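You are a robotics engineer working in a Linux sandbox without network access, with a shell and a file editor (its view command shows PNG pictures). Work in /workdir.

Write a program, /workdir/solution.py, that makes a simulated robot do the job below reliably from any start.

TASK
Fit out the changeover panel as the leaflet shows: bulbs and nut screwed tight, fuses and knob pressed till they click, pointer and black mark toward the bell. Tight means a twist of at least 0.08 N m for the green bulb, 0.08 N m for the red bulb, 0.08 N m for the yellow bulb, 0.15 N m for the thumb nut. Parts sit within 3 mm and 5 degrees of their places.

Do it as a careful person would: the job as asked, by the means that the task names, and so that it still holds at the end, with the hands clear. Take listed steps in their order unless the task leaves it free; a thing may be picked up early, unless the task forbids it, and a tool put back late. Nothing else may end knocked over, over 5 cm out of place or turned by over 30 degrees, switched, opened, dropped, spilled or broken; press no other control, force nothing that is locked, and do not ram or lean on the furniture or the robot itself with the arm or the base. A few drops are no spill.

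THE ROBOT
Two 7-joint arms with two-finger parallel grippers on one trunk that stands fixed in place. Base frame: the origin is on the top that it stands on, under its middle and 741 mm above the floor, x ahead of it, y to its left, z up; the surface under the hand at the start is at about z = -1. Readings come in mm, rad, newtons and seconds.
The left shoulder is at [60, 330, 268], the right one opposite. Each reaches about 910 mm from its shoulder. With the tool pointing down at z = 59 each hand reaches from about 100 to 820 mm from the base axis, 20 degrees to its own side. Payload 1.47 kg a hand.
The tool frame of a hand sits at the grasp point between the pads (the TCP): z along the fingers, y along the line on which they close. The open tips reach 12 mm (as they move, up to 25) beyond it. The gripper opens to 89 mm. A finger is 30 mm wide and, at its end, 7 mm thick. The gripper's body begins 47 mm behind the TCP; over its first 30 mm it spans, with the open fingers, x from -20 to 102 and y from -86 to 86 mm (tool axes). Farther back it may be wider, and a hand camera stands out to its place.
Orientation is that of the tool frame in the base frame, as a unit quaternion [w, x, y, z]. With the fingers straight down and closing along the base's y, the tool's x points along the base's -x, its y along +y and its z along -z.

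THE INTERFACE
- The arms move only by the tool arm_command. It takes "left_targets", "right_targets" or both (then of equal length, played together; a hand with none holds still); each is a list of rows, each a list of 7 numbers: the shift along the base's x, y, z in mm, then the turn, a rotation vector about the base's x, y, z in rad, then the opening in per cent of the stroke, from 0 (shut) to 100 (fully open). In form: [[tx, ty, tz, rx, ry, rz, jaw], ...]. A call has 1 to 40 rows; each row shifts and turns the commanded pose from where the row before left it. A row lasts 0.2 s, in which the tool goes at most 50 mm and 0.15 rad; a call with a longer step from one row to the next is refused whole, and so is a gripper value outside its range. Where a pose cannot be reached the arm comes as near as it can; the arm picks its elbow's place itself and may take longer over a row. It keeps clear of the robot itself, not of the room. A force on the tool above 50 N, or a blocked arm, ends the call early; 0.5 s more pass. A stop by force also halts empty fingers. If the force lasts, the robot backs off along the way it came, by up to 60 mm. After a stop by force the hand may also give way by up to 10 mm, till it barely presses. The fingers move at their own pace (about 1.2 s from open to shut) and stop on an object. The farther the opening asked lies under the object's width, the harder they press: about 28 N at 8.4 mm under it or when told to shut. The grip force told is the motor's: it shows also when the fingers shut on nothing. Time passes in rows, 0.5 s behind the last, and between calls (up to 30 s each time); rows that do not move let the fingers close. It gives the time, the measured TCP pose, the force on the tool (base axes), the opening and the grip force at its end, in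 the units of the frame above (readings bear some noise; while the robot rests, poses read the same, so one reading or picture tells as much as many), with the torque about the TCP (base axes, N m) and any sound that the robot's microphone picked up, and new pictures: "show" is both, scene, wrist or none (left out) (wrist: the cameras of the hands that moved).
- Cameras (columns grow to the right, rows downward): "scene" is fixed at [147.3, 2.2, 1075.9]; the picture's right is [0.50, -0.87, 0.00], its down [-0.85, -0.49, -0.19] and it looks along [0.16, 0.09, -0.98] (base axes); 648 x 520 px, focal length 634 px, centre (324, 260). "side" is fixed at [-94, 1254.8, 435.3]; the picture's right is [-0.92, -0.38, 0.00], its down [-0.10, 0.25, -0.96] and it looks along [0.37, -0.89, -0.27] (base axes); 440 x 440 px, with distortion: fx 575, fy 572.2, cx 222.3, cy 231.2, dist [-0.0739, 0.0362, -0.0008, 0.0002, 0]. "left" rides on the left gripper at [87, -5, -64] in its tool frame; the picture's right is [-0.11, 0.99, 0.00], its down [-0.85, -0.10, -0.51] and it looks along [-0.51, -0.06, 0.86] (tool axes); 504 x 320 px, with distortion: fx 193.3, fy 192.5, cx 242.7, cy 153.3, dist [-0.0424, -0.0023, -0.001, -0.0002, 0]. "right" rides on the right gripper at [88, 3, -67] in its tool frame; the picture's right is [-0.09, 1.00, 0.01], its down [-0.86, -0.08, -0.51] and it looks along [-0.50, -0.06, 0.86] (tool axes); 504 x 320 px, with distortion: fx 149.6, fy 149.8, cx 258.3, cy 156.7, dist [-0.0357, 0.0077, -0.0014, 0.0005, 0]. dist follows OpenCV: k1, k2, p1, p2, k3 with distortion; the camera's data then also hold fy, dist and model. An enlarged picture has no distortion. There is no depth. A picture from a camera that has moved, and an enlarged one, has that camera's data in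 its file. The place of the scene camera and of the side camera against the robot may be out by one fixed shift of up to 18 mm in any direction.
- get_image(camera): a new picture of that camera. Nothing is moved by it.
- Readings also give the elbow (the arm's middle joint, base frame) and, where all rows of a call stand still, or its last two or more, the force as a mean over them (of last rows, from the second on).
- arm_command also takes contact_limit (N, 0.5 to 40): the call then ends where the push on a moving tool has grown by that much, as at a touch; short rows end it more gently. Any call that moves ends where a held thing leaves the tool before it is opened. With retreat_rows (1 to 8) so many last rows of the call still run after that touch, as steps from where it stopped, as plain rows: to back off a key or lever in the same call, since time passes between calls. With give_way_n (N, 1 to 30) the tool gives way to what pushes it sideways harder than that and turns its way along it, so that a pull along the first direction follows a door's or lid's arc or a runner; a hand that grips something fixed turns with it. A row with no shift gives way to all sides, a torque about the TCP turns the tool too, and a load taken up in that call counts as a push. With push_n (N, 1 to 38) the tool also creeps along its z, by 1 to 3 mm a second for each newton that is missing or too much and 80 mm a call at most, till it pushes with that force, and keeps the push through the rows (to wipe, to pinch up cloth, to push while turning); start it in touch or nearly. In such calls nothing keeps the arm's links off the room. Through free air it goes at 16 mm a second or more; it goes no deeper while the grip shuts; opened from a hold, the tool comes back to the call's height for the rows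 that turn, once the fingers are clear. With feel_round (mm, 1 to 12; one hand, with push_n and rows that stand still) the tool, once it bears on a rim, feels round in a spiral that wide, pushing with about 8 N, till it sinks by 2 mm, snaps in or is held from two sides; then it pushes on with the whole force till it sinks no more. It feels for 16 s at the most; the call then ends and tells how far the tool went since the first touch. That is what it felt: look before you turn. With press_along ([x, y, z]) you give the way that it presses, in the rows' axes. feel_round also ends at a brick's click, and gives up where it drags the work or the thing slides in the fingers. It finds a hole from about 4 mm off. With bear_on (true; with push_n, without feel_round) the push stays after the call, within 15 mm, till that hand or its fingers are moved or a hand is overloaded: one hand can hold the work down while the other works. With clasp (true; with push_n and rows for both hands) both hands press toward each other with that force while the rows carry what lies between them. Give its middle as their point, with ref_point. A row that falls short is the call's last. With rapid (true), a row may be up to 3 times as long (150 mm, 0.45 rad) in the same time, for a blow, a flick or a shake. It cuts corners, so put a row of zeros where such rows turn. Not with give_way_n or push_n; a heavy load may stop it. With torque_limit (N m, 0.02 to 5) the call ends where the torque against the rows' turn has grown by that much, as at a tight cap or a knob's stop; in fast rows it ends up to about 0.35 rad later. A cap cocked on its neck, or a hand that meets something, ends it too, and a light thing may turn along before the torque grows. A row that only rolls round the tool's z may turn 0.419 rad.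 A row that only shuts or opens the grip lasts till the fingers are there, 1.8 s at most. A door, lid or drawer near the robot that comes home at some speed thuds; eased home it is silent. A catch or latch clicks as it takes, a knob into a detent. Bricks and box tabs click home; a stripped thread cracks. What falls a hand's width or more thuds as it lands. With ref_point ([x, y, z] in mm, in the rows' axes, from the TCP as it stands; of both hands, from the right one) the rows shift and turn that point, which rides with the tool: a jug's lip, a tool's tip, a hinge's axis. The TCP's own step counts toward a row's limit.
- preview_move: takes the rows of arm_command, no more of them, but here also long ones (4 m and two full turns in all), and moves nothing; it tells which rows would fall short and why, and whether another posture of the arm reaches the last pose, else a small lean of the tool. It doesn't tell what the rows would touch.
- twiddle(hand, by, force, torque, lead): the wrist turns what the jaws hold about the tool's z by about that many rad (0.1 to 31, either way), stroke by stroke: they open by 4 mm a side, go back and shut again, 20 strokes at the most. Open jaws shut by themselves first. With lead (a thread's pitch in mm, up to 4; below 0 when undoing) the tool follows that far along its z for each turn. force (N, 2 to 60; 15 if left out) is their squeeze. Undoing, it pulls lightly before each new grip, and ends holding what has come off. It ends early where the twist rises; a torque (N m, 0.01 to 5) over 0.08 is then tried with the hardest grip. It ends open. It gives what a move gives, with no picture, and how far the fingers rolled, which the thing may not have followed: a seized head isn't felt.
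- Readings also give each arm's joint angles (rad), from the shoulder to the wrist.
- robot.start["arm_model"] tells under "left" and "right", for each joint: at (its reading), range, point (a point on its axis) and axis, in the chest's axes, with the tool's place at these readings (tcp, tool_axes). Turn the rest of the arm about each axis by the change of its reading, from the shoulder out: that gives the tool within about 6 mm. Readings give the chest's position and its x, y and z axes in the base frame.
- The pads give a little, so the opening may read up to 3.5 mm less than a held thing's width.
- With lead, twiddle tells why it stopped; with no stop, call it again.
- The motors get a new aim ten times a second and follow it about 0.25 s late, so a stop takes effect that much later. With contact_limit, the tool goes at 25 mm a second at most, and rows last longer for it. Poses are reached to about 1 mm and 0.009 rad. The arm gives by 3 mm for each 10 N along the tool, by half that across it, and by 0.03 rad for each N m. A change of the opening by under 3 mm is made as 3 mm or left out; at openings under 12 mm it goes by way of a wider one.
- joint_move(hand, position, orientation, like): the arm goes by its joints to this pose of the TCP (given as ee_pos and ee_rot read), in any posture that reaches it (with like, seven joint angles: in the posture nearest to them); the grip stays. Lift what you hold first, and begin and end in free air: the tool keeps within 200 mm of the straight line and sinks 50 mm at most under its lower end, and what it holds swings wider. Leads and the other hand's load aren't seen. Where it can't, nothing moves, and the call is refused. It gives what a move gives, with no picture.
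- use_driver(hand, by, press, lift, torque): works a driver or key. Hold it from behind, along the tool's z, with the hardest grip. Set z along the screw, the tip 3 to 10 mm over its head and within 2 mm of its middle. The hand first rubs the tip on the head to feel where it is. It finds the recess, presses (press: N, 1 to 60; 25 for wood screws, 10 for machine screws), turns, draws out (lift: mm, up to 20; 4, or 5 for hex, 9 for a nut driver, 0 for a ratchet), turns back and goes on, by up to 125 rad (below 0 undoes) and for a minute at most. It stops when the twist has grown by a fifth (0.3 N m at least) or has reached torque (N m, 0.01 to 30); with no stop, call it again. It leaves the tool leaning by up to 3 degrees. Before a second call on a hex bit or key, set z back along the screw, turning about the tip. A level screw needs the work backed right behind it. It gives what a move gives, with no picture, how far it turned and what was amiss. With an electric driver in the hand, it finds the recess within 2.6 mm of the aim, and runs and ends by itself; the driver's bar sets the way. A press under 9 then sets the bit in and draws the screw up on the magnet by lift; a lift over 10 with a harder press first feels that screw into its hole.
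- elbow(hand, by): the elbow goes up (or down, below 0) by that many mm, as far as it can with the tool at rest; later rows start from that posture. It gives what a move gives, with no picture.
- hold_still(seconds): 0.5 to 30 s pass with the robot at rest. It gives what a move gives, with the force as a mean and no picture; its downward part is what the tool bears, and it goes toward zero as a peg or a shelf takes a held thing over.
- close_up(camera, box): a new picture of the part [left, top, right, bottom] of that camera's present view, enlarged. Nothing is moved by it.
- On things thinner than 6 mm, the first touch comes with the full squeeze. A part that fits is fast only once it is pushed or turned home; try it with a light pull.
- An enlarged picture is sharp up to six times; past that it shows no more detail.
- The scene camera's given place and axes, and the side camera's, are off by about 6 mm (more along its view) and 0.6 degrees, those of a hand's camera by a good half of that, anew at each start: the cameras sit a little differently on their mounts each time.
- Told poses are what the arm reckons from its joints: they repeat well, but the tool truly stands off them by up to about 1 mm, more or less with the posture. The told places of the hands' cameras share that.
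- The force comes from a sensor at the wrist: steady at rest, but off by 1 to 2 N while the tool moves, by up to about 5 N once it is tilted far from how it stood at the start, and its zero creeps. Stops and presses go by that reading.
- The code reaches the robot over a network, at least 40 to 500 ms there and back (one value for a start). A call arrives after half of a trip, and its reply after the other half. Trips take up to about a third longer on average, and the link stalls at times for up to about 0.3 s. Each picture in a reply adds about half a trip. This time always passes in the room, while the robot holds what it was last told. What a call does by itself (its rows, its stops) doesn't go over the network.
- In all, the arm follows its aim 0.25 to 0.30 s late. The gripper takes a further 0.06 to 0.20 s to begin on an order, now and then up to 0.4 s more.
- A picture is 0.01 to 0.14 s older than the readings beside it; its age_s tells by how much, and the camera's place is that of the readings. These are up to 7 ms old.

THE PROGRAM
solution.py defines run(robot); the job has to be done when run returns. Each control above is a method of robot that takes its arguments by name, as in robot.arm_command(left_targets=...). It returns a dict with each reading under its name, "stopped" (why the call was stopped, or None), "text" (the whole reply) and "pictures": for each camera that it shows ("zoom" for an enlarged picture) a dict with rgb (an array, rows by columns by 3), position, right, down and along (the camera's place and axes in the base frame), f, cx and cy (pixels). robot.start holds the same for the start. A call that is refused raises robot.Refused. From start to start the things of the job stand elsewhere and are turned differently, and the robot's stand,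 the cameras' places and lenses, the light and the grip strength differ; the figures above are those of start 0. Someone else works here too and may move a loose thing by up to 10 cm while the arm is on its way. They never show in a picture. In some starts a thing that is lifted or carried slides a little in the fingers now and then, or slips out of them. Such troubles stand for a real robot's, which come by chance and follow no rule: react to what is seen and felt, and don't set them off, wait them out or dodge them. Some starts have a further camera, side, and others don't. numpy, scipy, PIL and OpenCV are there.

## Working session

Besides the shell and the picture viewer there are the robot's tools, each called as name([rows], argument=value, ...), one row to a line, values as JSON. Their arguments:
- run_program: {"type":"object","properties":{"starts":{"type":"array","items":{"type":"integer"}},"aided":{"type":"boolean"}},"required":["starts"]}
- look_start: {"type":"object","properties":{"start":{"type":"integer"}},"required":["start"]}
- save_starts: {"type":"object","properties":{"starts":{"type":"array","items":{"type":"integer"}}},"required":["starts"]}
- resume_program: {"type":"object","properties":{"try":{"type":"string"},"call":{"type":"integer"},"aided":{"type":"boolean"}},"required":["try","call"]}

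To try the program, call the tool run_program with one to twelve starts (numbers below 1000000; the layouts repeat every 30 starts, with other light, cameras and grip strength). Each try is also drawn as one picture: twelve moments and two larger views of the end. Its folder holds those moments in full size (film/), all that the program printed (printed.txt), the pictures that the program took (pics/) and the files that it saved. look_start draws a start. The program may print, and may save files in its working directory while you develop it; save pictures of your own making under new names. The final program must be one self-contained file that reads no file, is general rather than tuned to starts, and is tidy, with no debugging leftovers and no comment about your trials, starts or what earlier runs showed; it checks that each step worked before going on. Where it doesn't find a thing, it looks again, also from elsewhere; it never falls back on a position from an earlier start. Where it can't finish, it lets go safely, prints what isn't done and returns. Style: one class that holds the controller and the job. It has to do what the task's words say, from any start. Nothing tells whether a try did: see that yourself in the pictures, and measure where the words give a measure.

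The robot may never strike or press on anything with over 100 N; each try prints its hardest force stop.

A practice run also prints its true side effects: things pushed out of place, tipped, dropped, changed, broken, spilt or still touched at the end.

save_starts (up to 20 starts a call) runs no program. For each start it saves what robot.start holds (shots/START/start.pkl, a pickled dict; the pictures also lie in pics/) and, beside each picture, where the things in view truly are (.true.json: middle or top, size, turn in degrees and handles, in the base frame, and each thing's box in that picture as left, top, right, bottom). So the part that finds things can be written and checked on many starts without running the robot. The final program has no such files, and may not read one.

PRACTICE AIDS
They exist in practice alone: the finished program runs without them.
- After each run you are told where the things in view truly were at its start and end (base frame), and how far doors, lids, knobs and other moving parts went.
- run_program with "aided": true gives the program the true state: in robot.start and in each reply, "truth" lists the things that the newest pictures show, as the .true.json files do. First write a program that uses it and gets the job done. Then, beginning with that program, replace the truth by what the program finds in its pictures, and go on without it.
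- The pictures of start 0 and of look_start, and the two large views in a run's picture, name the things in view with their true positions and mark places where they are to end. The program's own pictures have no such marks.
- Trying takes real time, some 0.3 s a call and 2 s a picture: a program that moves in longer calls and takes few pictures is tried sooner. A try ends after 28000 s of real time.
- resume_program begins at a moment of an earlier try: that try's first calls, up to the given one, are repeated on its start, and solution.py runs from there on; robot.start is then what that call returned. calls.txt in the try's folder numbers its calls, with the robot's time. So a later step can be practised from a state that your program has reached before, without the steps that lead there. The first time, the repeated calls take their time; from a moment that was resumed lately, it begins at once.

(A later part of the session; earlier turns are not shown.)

```bash
cd /workdir && wc -l src/*.py dev/*.py && cat build.sh
```

```text
   112 src/a_head.py
   165 src/b_kit.py
   325 src/c_vision.py
   230 src/d_arm.py
   249 src/e_motion.py
   156 src/f_look.py
   300 src/g_plan.py
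   333 src/h_work.py
    13 dev/balls.py
    44 dev/dbg.py
    18 dev/depth.py
    24 dev/det.py
     9 dev/e1.py
    17 dev/e10.py
    26 dev/e11.py
    18 dev/e2.py
    36 dev/e3.py
    35 dev/e4.py
    50 dev/e5.py
    36 dev/e6.py
    20 dev/e7.py
    14 dev/e8.py
    20 dev/e9.py
    15 dev/ed.py
    23 dev/exp_gong.py
    12 dev/knob.py
    58 dev/lib.py
    31 dev/main.py
    44 dev/measure.py
    29 dev/measure2.py
    43 dev/measure3.py
    11 dev/mont.py
    11 dev/mont2.py
    13 dev/plan.py
    13 dev/press.py
    23 dev/probe.py
    23 dev/probe2.py
    23 dev/reach.py
    15 dev/reach2.py
    26 dev/routes.py
    27 dev/sight.py
    11 dev/t.py
    21 dev/tri.py
    22 dev/why.py
    44 dev/xlib.py
  2788 total
#!/bin/bash
cd /workdir; cat src/*.py "$@" > solution.py; python3 -m py_compile solution.py
```

```bash
cd /workdir && cat src/a_head.py src/b_kit.py
```

```text
"""Fits out the changeover panel with two arms, in the order of its leaflet.

Lengths are in mm, angles in rad unless a name says degrees, and a pose is a 4 x 4 matrix.
The functions model the kit, the cameras and the arms; the class Fitter does the job.
"""
import contextlib
import copy
import itertools
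import re
from types import SimpleNamespace

import cv2
import numpy as np
from scipy import ndimage
from scipy.sparse.csgraph import dijkstra
from scipy.spatial import ConvexHull
from scipy.spatial.transform import Rotation

# ---------------------------------------------------------------- poses

X, Y, Z = np.eye(3)
DOWN = np.diag([-1.0, 1.0, -1.0, 1.0])


def shift(*offset):
    pose = np.eye(4)
    pose[:3, 3] = offset
    return pose


def spin(vector):
    pose = np.eye(4)
    pose[:3, :3] = cv2.Rodrigues(np.array(vector, float))[0]
    return pose


def turn(axis, degrees):
    return spin(axis * np.radians(degrees))


def inverse(pose):
    back = np.eye(4)
    back[:3, :3] = pose[:3, :3].T
    back[:3, 3] = -pose[:3, :3].T @ pose[:3, 3]
    return back


def apply(pose, points):
    return np.asarray(points, float) @ pose[:3, :3].T + pose[:3, 3]


def nudged(pose, step):
    """The pose shifted by step[:3] and turned about its own origin by step[3:], in outer axes."""
    moved = spin(step[3:6]) @ pose
    moved[:3, 3] = pose[:3, 3] + step[:3]
    return moved


def step_to(start, goal):
    """The step that nudges start into goal."""
    rotation = Rotation.from_matrix(goal[:3, :3] @ start[:3, :3].T).as_rotvec()
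    return np.r_[goal[:3, 3] - start[:3, 3], rotation]


def norm(vectors):
    return np.linalg.norm(vectors, axis=-1)


def heading(vector):
    return np.degrees(np.arctan2(vector[1], vector[0]))


def degrees_between(a, b):
    return np.degrees(np.arccos(np.clip(np.dot(a, b) / norm(a) / norm(b), -1, 1)))


def raised(pose, height):
    return shift(0, 0, height) @ pose


# ---------------------------------------------------------------- shapes

def box(width, length, bottom, top, x=0.0, y=0.0, rounding=0.0):
    """Corner points of a box, or of a flat rectangle where bottom and top agree."""
    half = np.array([width, length, top - bottom]) / 2
    signs = np.array(list(itertools.product((-1, 1), repeat=3)))
    bulges = np.array(list(itertools.product((0, 1), repeat=3))[1:], float)
    bulges *= rounding / norm(bulges)[:, None]
    points = (signs[:, None] * (half - rounding + bulges)).reshape(-1, 3)
    return (points if rounding else points[::len(bulges)]) + [x, y, (top + bottom) / 2]


def lathe(*profile, x=0.0, y=0.0, sides=32):
    """Points of a round body from its (radius, height) pairs; one pair makes a flat disc."""
    angles = np.arange(sides) * 2 * np.pi / sides
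    return np.vstack([np.c_[x + r * np.cos(angles), y + r * np.sin(angles), np.full(sides, z)]
                      for r, z in profile])


def hull_planes(points):
    """Rows [normal, offset] of a convex body's faces; a point inside gives values below zero."""
    return np.unique(ConvexHull(points).equations.round(3), axis=0)


def shape(solids, marks=(), hidden=(), is_black=False):
    """A model made of convex solids, flat marks on them, and solids that only hide things."""
    pieces = [*solids, *marks]
    ends = np.cumsum([len(piece) for piece in pieces])
    return SimpleNamespace(points=np.vstack(pieces), spans=list(zip([0, *ends], ends)),
                           solids=[*solids, *hidden], is_black=is_black,
                           hulls=[hull_planes(solid) for solid in (*solids, *hidden)])


# ---------------------------------------------------------------- the kit

# The panel's frame: origin under its middle, y from the fuses toward the lamps and the bell.
COLUMNS = {"green": -124.8, "red": -57.8, "yellow": 9.2}
BOARD_TOP, BASE_TOP, SOCKET_TOP, COVER_TOP, SHOULDER_TOP, STUD_TOP = 22, 42, 49, 52, 52, 65
BASE_Y, SOCKET_Y = -50, 70
SWITCH, POST = {"x": 108, "y": -50}, {"x": 108, "y": 64}


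def panel_shape():
    solids = [box(330, 220, 0, BOARD_TOP, rounding=2),
              box(46.4, 58.4, BOARD_TOP - 2, 48, rounding=1.5, **SWITCH),
              lathe((3, 48), (3, 63.6), (1.9, STUD_TOP), sides=16, **SWITCH),
              lathe((17, BOARD_TOP), (17, 40), **POST),
              lathe((7, 40), (7, SHOULDER_TOP), **POST),
              lathe((2.9, SHOULDER_TOP), (2.9, 63.6), (1.9, STUD_TOP), sides=16, **POST)]
    marks = [lathe((17, 40), **POST), lathe((7, SHOULDER_TOP), **POST)]
    marks += [lathe((3, 48.2), x=SWITCH["x"] + dx, y=SWITCH["y"] + dy, sides=16)
              for dx in (-14, 0, 14) for dy in (-20, 20)]
    for x in COLUMNS.values():
        socket = {"x": x, "y": SOCKET_Y}
        solids += [lathe((22, BOARD_TOP), (22, 26), (14.5, 31), **socket),
                   lathe((14, 31), (14, SOCKET_TOP), **socket),
                   box(32, 72, BOARD_TOP, BASE_TOP - 0.2, x, BASE_Y)]
        marks += [lathe((22, 26), **socket), lathe((14, SOCKET_TOP), **socket),
                  lathe((8, SOCKET_TOP), **socket),
                  box(32, 72, BASE_TOP - 0.2, BASE_TOP - 0.2, x, BASE_Y),
                  box(10.6, 44.4, BASE_TOP - 0.2, BASE_TOP - 0.2, x, BASE_Y)]
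        marks += [lathe((2.5, BASE_TOP + 0.2), x=x, y=BASE_Y + dy, sides=16) for dy in (-31, 31)]
    return shape(solids, marks, [box(331.5, 221.5, 0, 4)])  # the board's lower edge is lost in its shadow


LEAFLET_LEAN = shift(0, -76, 0) @ turn(X, 60)
# Each part's frame: origin under its middle and z up, as it sits on the panel.
SHAPES = {
    "panel": panel_shape(),
    "leaflet": shape([apply(LEAFLET_LEAN, box(420, 304, -2, 0, 0, 152))]),
    "tea glass": shape([lathe((30, 0), (52, 19))], [lathe((52, 19))], [lathe((25, 0), (25, 90))]),
    "tin": shape([lathe((37, 0), (37, 108))], [lathe((37, 108))]),
    "bulb block": shape([box(45, 200, 0, 24)],
                        [box(45, 200, 24, 24), *(lathe((7.4, 24), y=y) for y in (-68, 0, 68))]),
    "grooved block": shape([box(44, 210, 0, 19)], [box(16.5, 210, 19, 19, x) for x in (-13.75, 13.75)]),
    "fuse": shape([box(10, 44, 0, 12, rounding=1), box(22, 52, 12, 20, rounding=1.8),
                   box(16.2, 40, 20, 36, rounding=2.8)], [box(4, 26, 36.2, 36.2)]),
    "cover": shape([box(54, 66, 0, 30)],
                   [box(54, 66, 0, 0), box(54, 66, 30, 30), lathe((4.4, 30)), box(7, 12, 30.2, 30.2, 0, 25.6),
                    *(box(7, 7, 30.2, 30.2, x, y) for x, y in ((22, 0), (-22, 0), (0, -25)))]),
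    "knob": shape([lathe((15, 0), (15, 5)), box(11.9, 32, 4, 21, 0, 1, rounding=1.1)],
                  [box(4.2, 14.2, 21.2, 21.2, 0, 9)], is_black=True),
    "gong": shape([lathe((28.1, 0), (28, 10), (25.8, 14), (18, 17.3), (10, 19.2), (3.2, 20), sides=48)],
                  [lathe((28.1, 0), sides=48), *[lathe((3.2, 20))] * 6]),  # its hole shows far better than its rim
    "nut": shape([lathe((11.5, 0), (11.5, 14))], [lathe((11.5, 14)), lathe((3.2, 14)), lathe((3.2, 0))]),
    "bulb": shape([lathe((5.9, 0), (6.9, 1), (6.9, 15.2)), lathe((11, 15.2), (14.1, 23.4)),
                   lathe((14.1, 23.4), (14.1, 53), (13.6, 56), (10.8, 59.5), (5.6, 60.7))]),
}

# Points of each part and the colour that shows there; a bulb's glass has the bulb's own colour.
TINTS = {
    "fuse": {"yellow": [(0, -12, 4), (0, 12, 4)], "pale": [(0, -10, 30), (0, 10, 30), (0, 23, 16), (0, -23, 16)]},
    "cover": {"red": [(0, -25, 30)], "green": [(-22, 0, 30)], "yellow": [(22, 0, 30)]},
    "knob": {"pale": [(0, 6, 21.2), (0, 12, 21.2)], "dark": [(0, -5, 21), (0, -10, 21)]},
    "gong": {},
    "nut": {"yellow": [(7, 0, 13), (-7, 0, 13), (0, 7, 13), (0, -7, 13)]},
    "bulb": {None: [(0, 0, 36), (0, 0, 44), (0, 0, 52)]},
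}
ON_SIDE = turn(Y, -90)
ROUND = ("gong", "nut", "bulb")
MARKED = ("cover", "knob")
BLOCKS = ("bulb block", "grooved block")
CLUTTER = ("tea glass", "tin")


def lying(kind, attitude, yaws):
    """Poses of a thing that rests on the origin in an attitude, turned by each of yaws degrees."""
    points = apply(attitude, SHAPES[kind].points)
    low, high = points.min(0), points.max(0)
    return [turn(Z, yaw) @ shift(*-(low + high)[:2] / 2, -low[2]) @ attitude for yaw in yaws]


def stances(kind):
    """The poses in which a thing may lie on the table."""
    yaws = {"leaflet": range(-130, -49, 3), "panel": range(0, 360, 3),
            **dict.fromkeys(BLOCKS, range(0, 180, 3)), **dict.fromkeys(("gong", "nut", *CLUTTER), [0])}
    return lying(kind, ON_SIDE if kind in ("fuse", "bulb") else np.eye(4), yaws.get(kind, range(0, 360, 10)))


def any_stances(kind):
    """Poses, some 15 degrees apart, for every way in which a part may have come to rest."""
    poses = []
    for tilt in range(0, 91 if kind == "nut" else 181, 15):
        count = 1 if kind in ROUND else max(1, 2 * round(5 * np.sin(np.radians(tilt)) + 0.3))
        for roll in np.arange(count) * 180 / count:
            poses += lying(kind, turn(Y, -tilt) @ turn(Z, roll), range(0, 360, 10))
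    return np.array(poses)


def middle_of(kind, pose):
    points = SHAPES[kind].points
    return apply(pose, (points.min(0) + points.max(0)) / 2)


def tilt_of(pose):
    return degrees_between(pose[:3, 2], Z)


def skew(kind, a, b):
    """By how many degrees two poses of a part differ; a round part's turn about its axis does not count."""
    return degrees_between(a[:3, 2], b[:3, 2]) if kind in ROUND else np.degrees(norm(step_to(a, b)[3:]))


def plainest(kind, pose):
    """Of the poses in which a symmetrical part looks the same, the one whose x and z point up the most."""
    yaws = range(360) if kind in ROUND else (0, 180) if kind == "fuse" else (0,)
    if kind == "nut" and pose[2, 2] < 0:
        pose = pose @ shift(*2 * middle_of(kind, np.eye(4))) @ turn(X, 180)
    return max((pose @ turn(Z, yaw) for yaw in yaws), key=lambda twin: twin[2, 0])


def seat(kind, x, y, z, yaws, rim, rest=0.0, push=5, colour=None, clicks=0, lead=None, torque=None):
    """A part's place on the panel, with each pose in which it fits there.

    Off its hole the part stops rim mm too high; in its hole it rests that high till it is fastened.
    """
    return SimpleNamespace(kind=kind, colour=colour, name=" ".join(filter(None, (colour, kind))),
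                           poses=np.array([shift(x, y, z) @ turn(Z, yaw) for yaw in yaws]),
                           rim=rim, rest=rest, push=push, clicks=clicks, lead=lead, torque=torque)


ANY_WAY = range(0, 360, 15)
SEATS = [*(seat("fuse", x, BASE_Y, 30, (0, 180), rim=12, rest=6, push=12, clicks=24) for x in COLUMNS.values()),
         seat("cover", **SWITCH, z=BOARD_TOP, yaws=[0], rim=26),
         seat("knob", **SWITCH, z=52.8, yaws=[0], rim=12, rest=1.5, push=9, clicks=34),
         seat("gong", **POST, z=35, yaws=ANY_WAY, rim=13),
         seat("nut", **POST, z=55, yaws=ANY_WAY, rim=10, rest=5.3, lead=1.0, torque=0.22),
         *(seat("bulb", x, SOCKET_Y, 33.5, ANY_WAY, rim=15.5, rest=7, colour=colour, lead=2.8, torque=0.12)
           for colour, x in COLUMNS.items())]


def grip(frames, width, face, avoid=None, cost=0.0):
    """A way to pinch a part along the y of each frame: pads on the face and off what is wider.

    Both are given as (half width, bottom, top) in the frame's x and z.
    """
    def spread(half, bottom, top):
        return np.array([(x, 0, z) for x in np.linspace(-half, half, 7) for z in np.linspace(bottom, top, 7)])

    return SimpleNamespace(frames=frames, width=width, face=spread(*face), avoid=avoid and spread(*avoid),
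                           cost=cost)


def endwise(length):
    return [shift(0, 0, length / 2) @ turn(X, way) for way in (90, -90)]


ALONG, ACROSS, AROUND = ([turn(Z, yaw) for yaw in yaws] for yaws in ((0, 180), (90, 270), ANY_WAY))
GRIPS = {
    "fuse": [grip(ALONG, 40, (7, 25, 35), (11, 0, 20)), grip(ALONG, 52, (10, 13, 19)),
             grip(ACROSS, 16, (10, 23, 35), (26, 0, 20)), grip(endwise(36), 36, (4, -10, 10), cost=0.5)],
    "cover": [grip(ALONG, 66, (10, 13, 29)), grip(ACROSS, 54, (10, 13, 29))],
    "knob": [grip(ACROSS, 12, (10, 9, 20), (15, 0, 5)), grip(shift(*Y) @ ALONG, 32, (5, 6, 20), cost=2)],
    "gong": [grip(AROUND, 56, (6, 4, 9))],
    "nut": [grip(AROUND, 22.5, (0, 4, 14))],
    "bulb": [grip(AROUND, 28, (0, 28, 50)), grip(endwise(61), 61, (3, -3, 3), cost=1)],
}
```

```bash
cd /workdir && cat src/c_vision.py
```

```text
# ---------------------------------------------------------------- fitting shapes to pictures

def camera_pose(picture):
    pose = shift(*picture["position"])
    u, _, vt = np.linalg.svd(np.array([picture["right"], picture["down"], picture["along"]]).T)
    pose[:3, :3] = u @ vt
    return pose


def make_view(picture, pose, screens=()):
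    """An enlarged picture with its camera's pose and the convex solids (camera frame) in its way."""
    rgb = np.asarray(picture["rgb"], np.float32)
    light = cv2.GaussianBlur(rgb + 30, (0, 0), 0.8)
    return SimpleNamespace(rgb=rgb, light=light, tone=np.log(light), pose=pose, f=picture["f"],
                           centre=np.array([picture["cx"], picture["cy"]]) - 0.5,
                           size=np.array(rgb.shape[1::-1]),
                           screens=[hull_planes(screen) for screen in screens], own_screens=len(screens))


def project(view, points):
    """Pixels of points that are given in the camera's frame."""
    return view.centre + view.f * points[..., :2] / np.maximum(points[..., 2:], 5.0)


def pixels_of(view, points):
    return project(view, apply(inverse(view.pose), points))


def in_picture(view, pixels, margin=3):
    return ((pixels > margin) & (pixels < view.size - 1 - margin)).all(-1)


def sample(image, pixels):
    grid = np.asarray(pixels, np.float32).reshape(len(pixels), -1, 2)
    values = cv2.remap(image, grid, None, cv2.INTER_LINEAR, borderMode=cv2.BORDER_REPLICATE)
    return values.reshape(pixels.shape[:-1] + image.shape[2:])


def behind(hulls, eye, points, skin):
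    """Which points a convex solid, shrunk by skin, hides from the eye."""
    hidden = np.zeros(len(points), bool)
    for planes in hulls:
        near = planes[:, :3] @ eye + planes[:, 3] + skin
        far = points @ planes[:, :3].T + planes[:, 3] + skin
        open_to_doubt = np.flatnonzero(~((near > 0) & (far > 0)).any(1))
        far = far[open_to_doubt]
        crossing = near / (near - far + 1e-12)
        enter = np.where(near > 0, crossing, 0).max(1)
        leave = np.where(far > 0, crossing, 1).min(1)
        hidden[open_to_doubt[enter < leave]] = True
    return hidden


def outline(model, placed, view, spacing=4.0):
    """Samples along the visible edges of a model that is placed in the camera's frame."""
    seen = apply(placed, model.points)
    pixels = project(view, seen)
    firsts, seconds, shares, pieces = [], [], [], []
    for piece, (low, high) in enumerate(model.spans):
        ring = low + cv2.convexHull(pixels[low:high].astype(np.float32), returnPoints=False)[:, 0]
        after = np.roll(ring, -1)
        lengths = np.minimum(norm(pixels[after] - pixels[ring]), 1500.0) + 1e-9
        run = np.cumsum(lengths)
        count = max(8, int(run[-1] / spacing))
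        stations = (np.arange(count) + 0.5) * run[-1] / count
        side = np.searchsorted(run, stations)
        firsts.append(ring[side])
        seconds.append(after[side])
        shares.append(1 - (run[side] - stations) / lengths[side])
        pieces.append(np.full(count, piece))
    first, second, share, piece = map(np.concatenate, (firsts, seconds, shares, pieces))
    points = seen[first] + share[:, None] * (seen[second] - seen[first])
    keep = in_picture(view, project(view, points)) & (np.minimum(seen[first, 2], seen[second, 2]) > 5)
    back = inverse(placed)
    keep[keep] = ~behind(model.hulls, back[:3, 3], apply(back, points[keep]), 0.15)
    keep[keep] = ~behind(view.screens, np.zeros(3), points[keep], 0.0)
    if model.is_black:
        dark = keep & (piece < len(model.solids))
        keep[dark] = ~(behind(model.hulls, back[:3, 3], apply(back, 1.5 * points[dark]), 0.3)
                       | behind(view.screens[:view.own_screens], np.zeros(3), 1.5 * points[dark], 0.0))
    along = (pixels[second] - pixels[first])[keep]
    normals = np.c_[along[:, 1], -along[:, 0]] / (norm(along)[:, None] + 1e-9)
    return SimpleNamespace(first=first[keep], second=second[keep], share=share[keep, None],
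                           piece=piece[keep], normals=normals, pixels=project(view, points[keep]),
                           scale=view.f / points[keep, 2])


def nearest_edges(view, edges, reach):
    """For each sample, the offset (pixels) and strength (0 to 1) of the best edge across it.

    An edge lies where the brightness changes fastest, and is as strong as the ratio of that change.
    """
    reach = np.maximum(reach * edges.scale, 1.5)[:, None]
    half = int(min(reach.max(), 40)) + 2
    offsets = np.arange(-half, half + 0.1, 0.5)
    tangents = edges.normals[:, ::-1] * [1, -1]
    line = edges.pixels[:, None] + offsets[:, None] * edges.normals[:, None]
    light = sum(sample(view.light, line + k * tangents[:, None]) for k in (-1.5, 0, 1.5)) / 3
    slope = norm(light[:, 2:] - light[:, :-2])
    before, here, after = slope[:, :-2], slope[:, 1:-1], slope[:, 2:]
    ratio = norm(np.log(light[:, 3:-1] / light[:, 1:-3]))
    offsets = offsets[2:-2]
    strength = np.clip(ratio - 0.015, 0, None) / (ratio + 0.08) * ((here >= before) & (here > after))
    merit = strength * np.exp(-0.5 * (offsets / reach) ** 2) * (np.abs(offsets) <= reach + 0.5)
    best = np.arange(len(merit)), merit.argmax(1)
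    bend = np.minimum(before[best] - 2 * here[best] + after[best], -1e-9)
    fine = np.clip(0.25 * (before[best] - after[best]) / bend, -0.25, 0.25)
    return offsets[best[1]] + fine, strength[best] * (merit[best] > 0)


def adjust(sightings, spread, reaches, spacing=4.0):
    """Finds the unknowns that lay model edges on picture edges.

    sightings(unknowns) lists (model, its pose in the camera's frame, view); the unknowns start
    at zero and are believed within spread. Edges are sought as far (mm) as each of reaches in
    turn. Gives the unknowns and, for each sighting, how well it matches, from 0 to 1.
    """
    spread = np.asarray(spread, float)
    free = np.flatnonzero(spread)
    unknowns = np.zeros(len(spread))

    def misses(values, targets):
        found = []
        for (model, placed, view), (edges, goal, _) in zip(sightings(values), targets):
            points = model.points[edges.first] * (1 - edges.share) + model.points[edges.second] * edges.share
            found.append((project(view, apply(placed, points)) * edges.normals).sum(1) - goal)
        return found

    for reach in reaches:
        targets = []
        for model, placed, view in sightings(unknowns):
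            edges = outline(model, placed, view, spacing)
            offset, strength = nearest_edges(view, edges, reach) if len(edges.pixels) else np.zeros((2, 0))
            targets.append((edges, (edges.pixels * edges.normals).sum(1) + offset, strength))
        miss = np.concatenate(misses(unknowns, targets))
        strength = np.concatenate([target[2] for target in targets])
        width = np.maximum(0.3 * reach * np.concatenate([target[0].scale for target in targets]), 0.5)
        slopes = np.array([np.concatenate(misses(unknowns + 1e-3 * spread * (np.arange(len(spread)) == k),
                                                 targets)) - miss for k in free]).T / 1e-3
        step = np.zeros(len(free))
        for _ in range(5):
            weight = 0.2 * strength / width ** 2 / (1 + ((miss + slopes @ step) / width / 2) ** 2) ** 2
            step = -np.linalg.solve(slopes.T * weight @ slopes + np.eye(len(free)),
                                    slopes.T @ (weight * miss) + unknowns[free] / spread[free])
        unknowns[free] += step * spread[free]
    matches = [np.sum(np.minimum(2 * strength, 1) * np.exp(-0.5 * (miss / np.maximum(0.3 * edges.scale, 1.2)) ** 2))
               / max(len(miss), 25) for miss, (edges, _, strength) in zip(misses(unknowns, targets), targets)]
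    return unknowns, matches


def fit_pose(model, pose, views, spread, reaches, axes=np.eye(4)):
    """Refines a pose, free by spread along and about the given axes. Also gives the mean match."""
    middle = shift(*(model.points.min(0) + model.points.max(0)) / 2)
    start, back = inverse(axes) @ pose @ middle, inverse(middle)

    def posed(step):
        return axes @ nudged(start, step) @ back

    step, matches = adjust(lambda step: [(model, inverse(view.pose) @ posed(step), view) for view in views],
                           spread, reaches, spacing=3.0)
    return posed(step), float(np.mean(matches))


def plan_view(view, spot, extent, grain):
    """The view turned straight down and cut to a square around spot, grain mm to the pixel.

    Its field holds the edges' doubled directions, each of a length up to 1.
    """
    pose = shift(*view.pose[:3, 3]) @ DOWN
    local = apply(inverse(pose), spot)
    half = int(extent / grain)
    plan = SimpleNamespace(pose=pose, f=local[2] / grain, centre=half - local[:2] / grain,
                           size=np.array([2 * half + 1] * 2), screens=[], own_screens=0)
    steps = (np.arange(4 * half + 2) - 0.5) * grain / 2 - half * grain
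    pixels = pixels_of(view, spot + np.stack(np.broadcast_arrays(-steps, steps[:, None], 0), -1))
    coarseness = view.f / norm(local) * grain / 4
    tone = sample(cv2.GaussianBlur(view.tone, (0, 0), coarseness) if coarseness > 0.8 else view.tone, pixels)
    dx, dy = (cv2.Sobel(tone, -1, *order) / 4 for order in ((1, 0), (0, 1)))
    power = (dx * dx + dy * dy).sum(2)
    field = np.dstack([(dx * dx - dy * dy).sum(2), 2 * (dx * dy).sum(2)])
    field *= (in_picture(view, pixels) / (power + 0.015))[..., None]
    plan.field = cv2.resize(cv2.GaussianBlur(field, (0, 0), 1.0), tuple(plan.size),
                            interpolation=cv2.INTER_AREA)
    return plan


def score_maps(model, stances, view, spot, radius, grain):
    """How well a model matches in each stance, at each point of a grid within radius of spot."""
    points = carried(np.array(stances), model.points)
    height = points[..., 2].max(1).mean() / 2
    middle = np.array(spot, float) + height * Z
    lean = norm((middle - view.pose[:3, 3])[:2]) / max(view.pose[2, 3] - middle[2], 1)
    size = 1.15 * norm(points[..., :2]).max() + min(lean, 3) * height + 5 * grain
    plan = plan_view(view, middle, radius + size, grain)
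    room = int(radius / grain)
    scores = []
    for stance in stances:
        edges = outline(model, inverse(plan.pose) @ shift(*spot) @ stance, plan, spacing=1.0)
        doubled = (edges.normals[:, 0] + 1j * edges.normals[:, 1]) ** 2 / max(len(edges.pixels), 1)
        stencil = np.zeros((*(plan.size - 2 * room), 2), np.float32)
        column, row = np.clip(np.rint(edges.pixels).astype(int) - room, 0, len(stencil) - 1).T
        np.add.at(stencil, (row, column), np.c_[doubled.real, doubled.imag])
        scores.append(cv2.matchTemplate(plan.field, stencil, cv2.TM_CCORR))
    return np.array(scores)


def peaks_of(scores, stances, spot, grain, count):
    """The best (score, pose) in score maps, each at a place of its own."""
    best = scores.max(0)
    room = len(best) // 2
    peaks = np.argwhere(best == ndimage.maximum_filter(best, 15))
    peaks = peaks[np.argsort(-best[tuple(peaks.T)])[:count]]
    return [(best[row, column], shift(*(spot + grain * np.array([room - column, row - room, 0])))
             @ stances[scores[:, row, column].argmax()]) for row, column in peaks]


def search(model, stances, view, spot, radius, grain, count=1):
    """The likeliest (score, pose) of a model within radius of spot, lying in one of the stances."""
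    return peaks_of(score_maps(model, stances, view, spot, radius, grain), stances, spot, grain, count)


def tint_of(rgb):
    """The name of a colour that is given as a multiple of the table's."""
    red, green, blue = rgb
    if red > 1.7 * green and red > 1.5 * blue:
        return "red"
    if green > 1.3 * red and green > 1.1 * blue:
        return "green"
    if min(red, green) > 1.3 * blue:
        return "yellow"
    return "pale" if rgb.mean() > 1.1 else "dark"


def tint_match(kind, colour, pose, view, grey):
    """The share of a part's visible colour points that have their colour in the view."""
    placed = inverse(view.pose) @ pose
    eye, agreed = inverse(placed)[:3, 3], []
    for tint, points in TINTS.get(kind, {}).items():
        for point in np.array(points, float):
            others = [planes for planes in SHAPES[kind].hulls if (planes @ [*point, 1]).max() > 0]
            seen = apply(placed, point[None])
            pixel = project(view, seen)
            if in_picture(view, pixel) & ~behind(others, eye, point[None], 0) & ~behind(view.screens, 0 * X, seen, 0):
                agreed.append(tint_of((sample(view.rgb, pixel)[0] + 4) / (grey + 4)) == (tint or colour))
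    return np.mean(agreed) if agreed else 1.0


def table_grey(view, spot):
    """The table's colour around a spot on it: the median of the duller pixels there."""
    ring = np.vstack([lathe((radius, 0)) for radius in (35, 45, 60, 80)]) + spot
    pixels = np.clip(pixels_of(view, ring), 0, view.size - 1)
    colours = sample(view.rgb, pixels)
    dull = (np.ptp(colours, axis=1) < 0.3 * colours.max(1)) & (colours.mean(1) > 45) & (colours.mean(1) < 165)
    return np.median(colours[dull], axis=0) if dull.sum() > 10 else np.full(3, 85.0)


def new_part(kind, colour, pose, worth):
    return SimpleNamespace(kind=kind, colour=colour, pose=pose, worth=worth, seat=None, sounds=[],
                           is_examined=False, is_fast=False)


def either_way(kind, pose):
    """The pose, and the half turn from it where only the part's marks tell the two apart."""
    return [pose, pose @ turn(Z, 180)] if kind in MARKED else [pose]


def colours_of(kind):
    return list(COLUMNS) if kind == "bulb" else [None]


def is_mistaken(part, pose, view):
    """Whether the colours in a view suit another bulb, or the part turned end for end, clearly better."""
    grey = table_grey(view, pose[:3, 3])
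    best = max(tint_match(part.kind, colour, twin, view, grey)
               for twin in either_way(part.kind, pose) for colour in colours_of(part.kind))
    return best > tint_match(part.kind, part.colour, pose, view, grey) + 0.55


def detect(kind, view, spot, radius, count, obstacles=()):
    """What looks like the thing, lying flat within radius of spot and outside the obstacles."""
    found = []
    for score, guess in search(SHAPES[kind], stances(kind), view, spot, radius, 2.5 if kind in BLOCKS else 1.5, count):
        middle = middle_of(kind, guess)
        if score < 0.22 or gaps(obstacles, middle) < 2:
            continue
        grey = table_grey(view, np.r_[middle[:2], spot[2]])
        for start in either_way(kind, guess):
            pose, match = fit_pose(SHAPES[kind], start, [view], [3, 3, 0.5, 0.01, 0.01, 0.15], (3, 2, 1.5, 1, 1))
            found += [new_part(kind, colour, pose, match + score + tint_match(kind, colour, pose, view, grey) - 1)
                      for colour in colours_of(kind)]
    return found


def locate(kind, colour, views, spots, obstacles):
    """The likeliest pose of a part that rests anyhow on one of the spots, from views taken all round."""
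    model, guesses = SHAPES[kind], []
    for spot in spots:
        poses = any_stances(kind)
        scores = score_maps(model, poses, views[0], spot, 36, 2.0)
        kept = np.argsort(-scores.max((1, 2)))[:500]
        scores = scores[kept] + sum(score_maps(model, poses[kept], view, spot, 36, 2.0) for view in views[1:])
        guesses += [peak for one, pose in zip(scores, poses[kept]) for peak in peaks_of(one[None], [pose], spot, 2.0, 2)]
    tried, found = [], []
    for _, guess in sorted(guesses, key=lambda peak: -peak[0])[:600]:
        points = apply(guess, model.points)
        if (len(tried) == 16 or any(norm(points[:, None] - other).min(1).mean() < 4 for other in tried)
                or gaps(obstacles, points.mean(0)) < 0):
            continue
        tried.append(points)
        rough, _ = fit_pose(model, guess, views, [8, 8, 8, 0.2, 0.2, 0.2], (6, 5, 4, 3, 2))
        for start in either_way(kind, rough):
            pose, match = fit_pose(model, start, views, [3, 3, 3, 0.1, 0.1, 0.1], (2, 1.5, 1, 0.7))
            tint = np.mean([tint_match(kind, colour, pose, view, table_grey(view, spots[0])) for view in views])
            points = apply(pose, model.points)
            afloat = min(gaps(obstacles, points).min(), *(abs(points[:, 2].min() - spot[2]) for spot in spots))
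            worth = match + 0.4 * (tint - 1) - 0.02 * max(0, abs(afloat) - 2)
            found.append(new_part(kind, colour, plainest(kind, pose), worth))
    LOG("located", [(round(p.worth, 2), round(tilt_of(p.pose))) for p in sorted(found, key=lambda p: -p.worth)[:8]])
    return max(found, key=worth_of, default=None)


def worth_of(part):
    return part.worth
```

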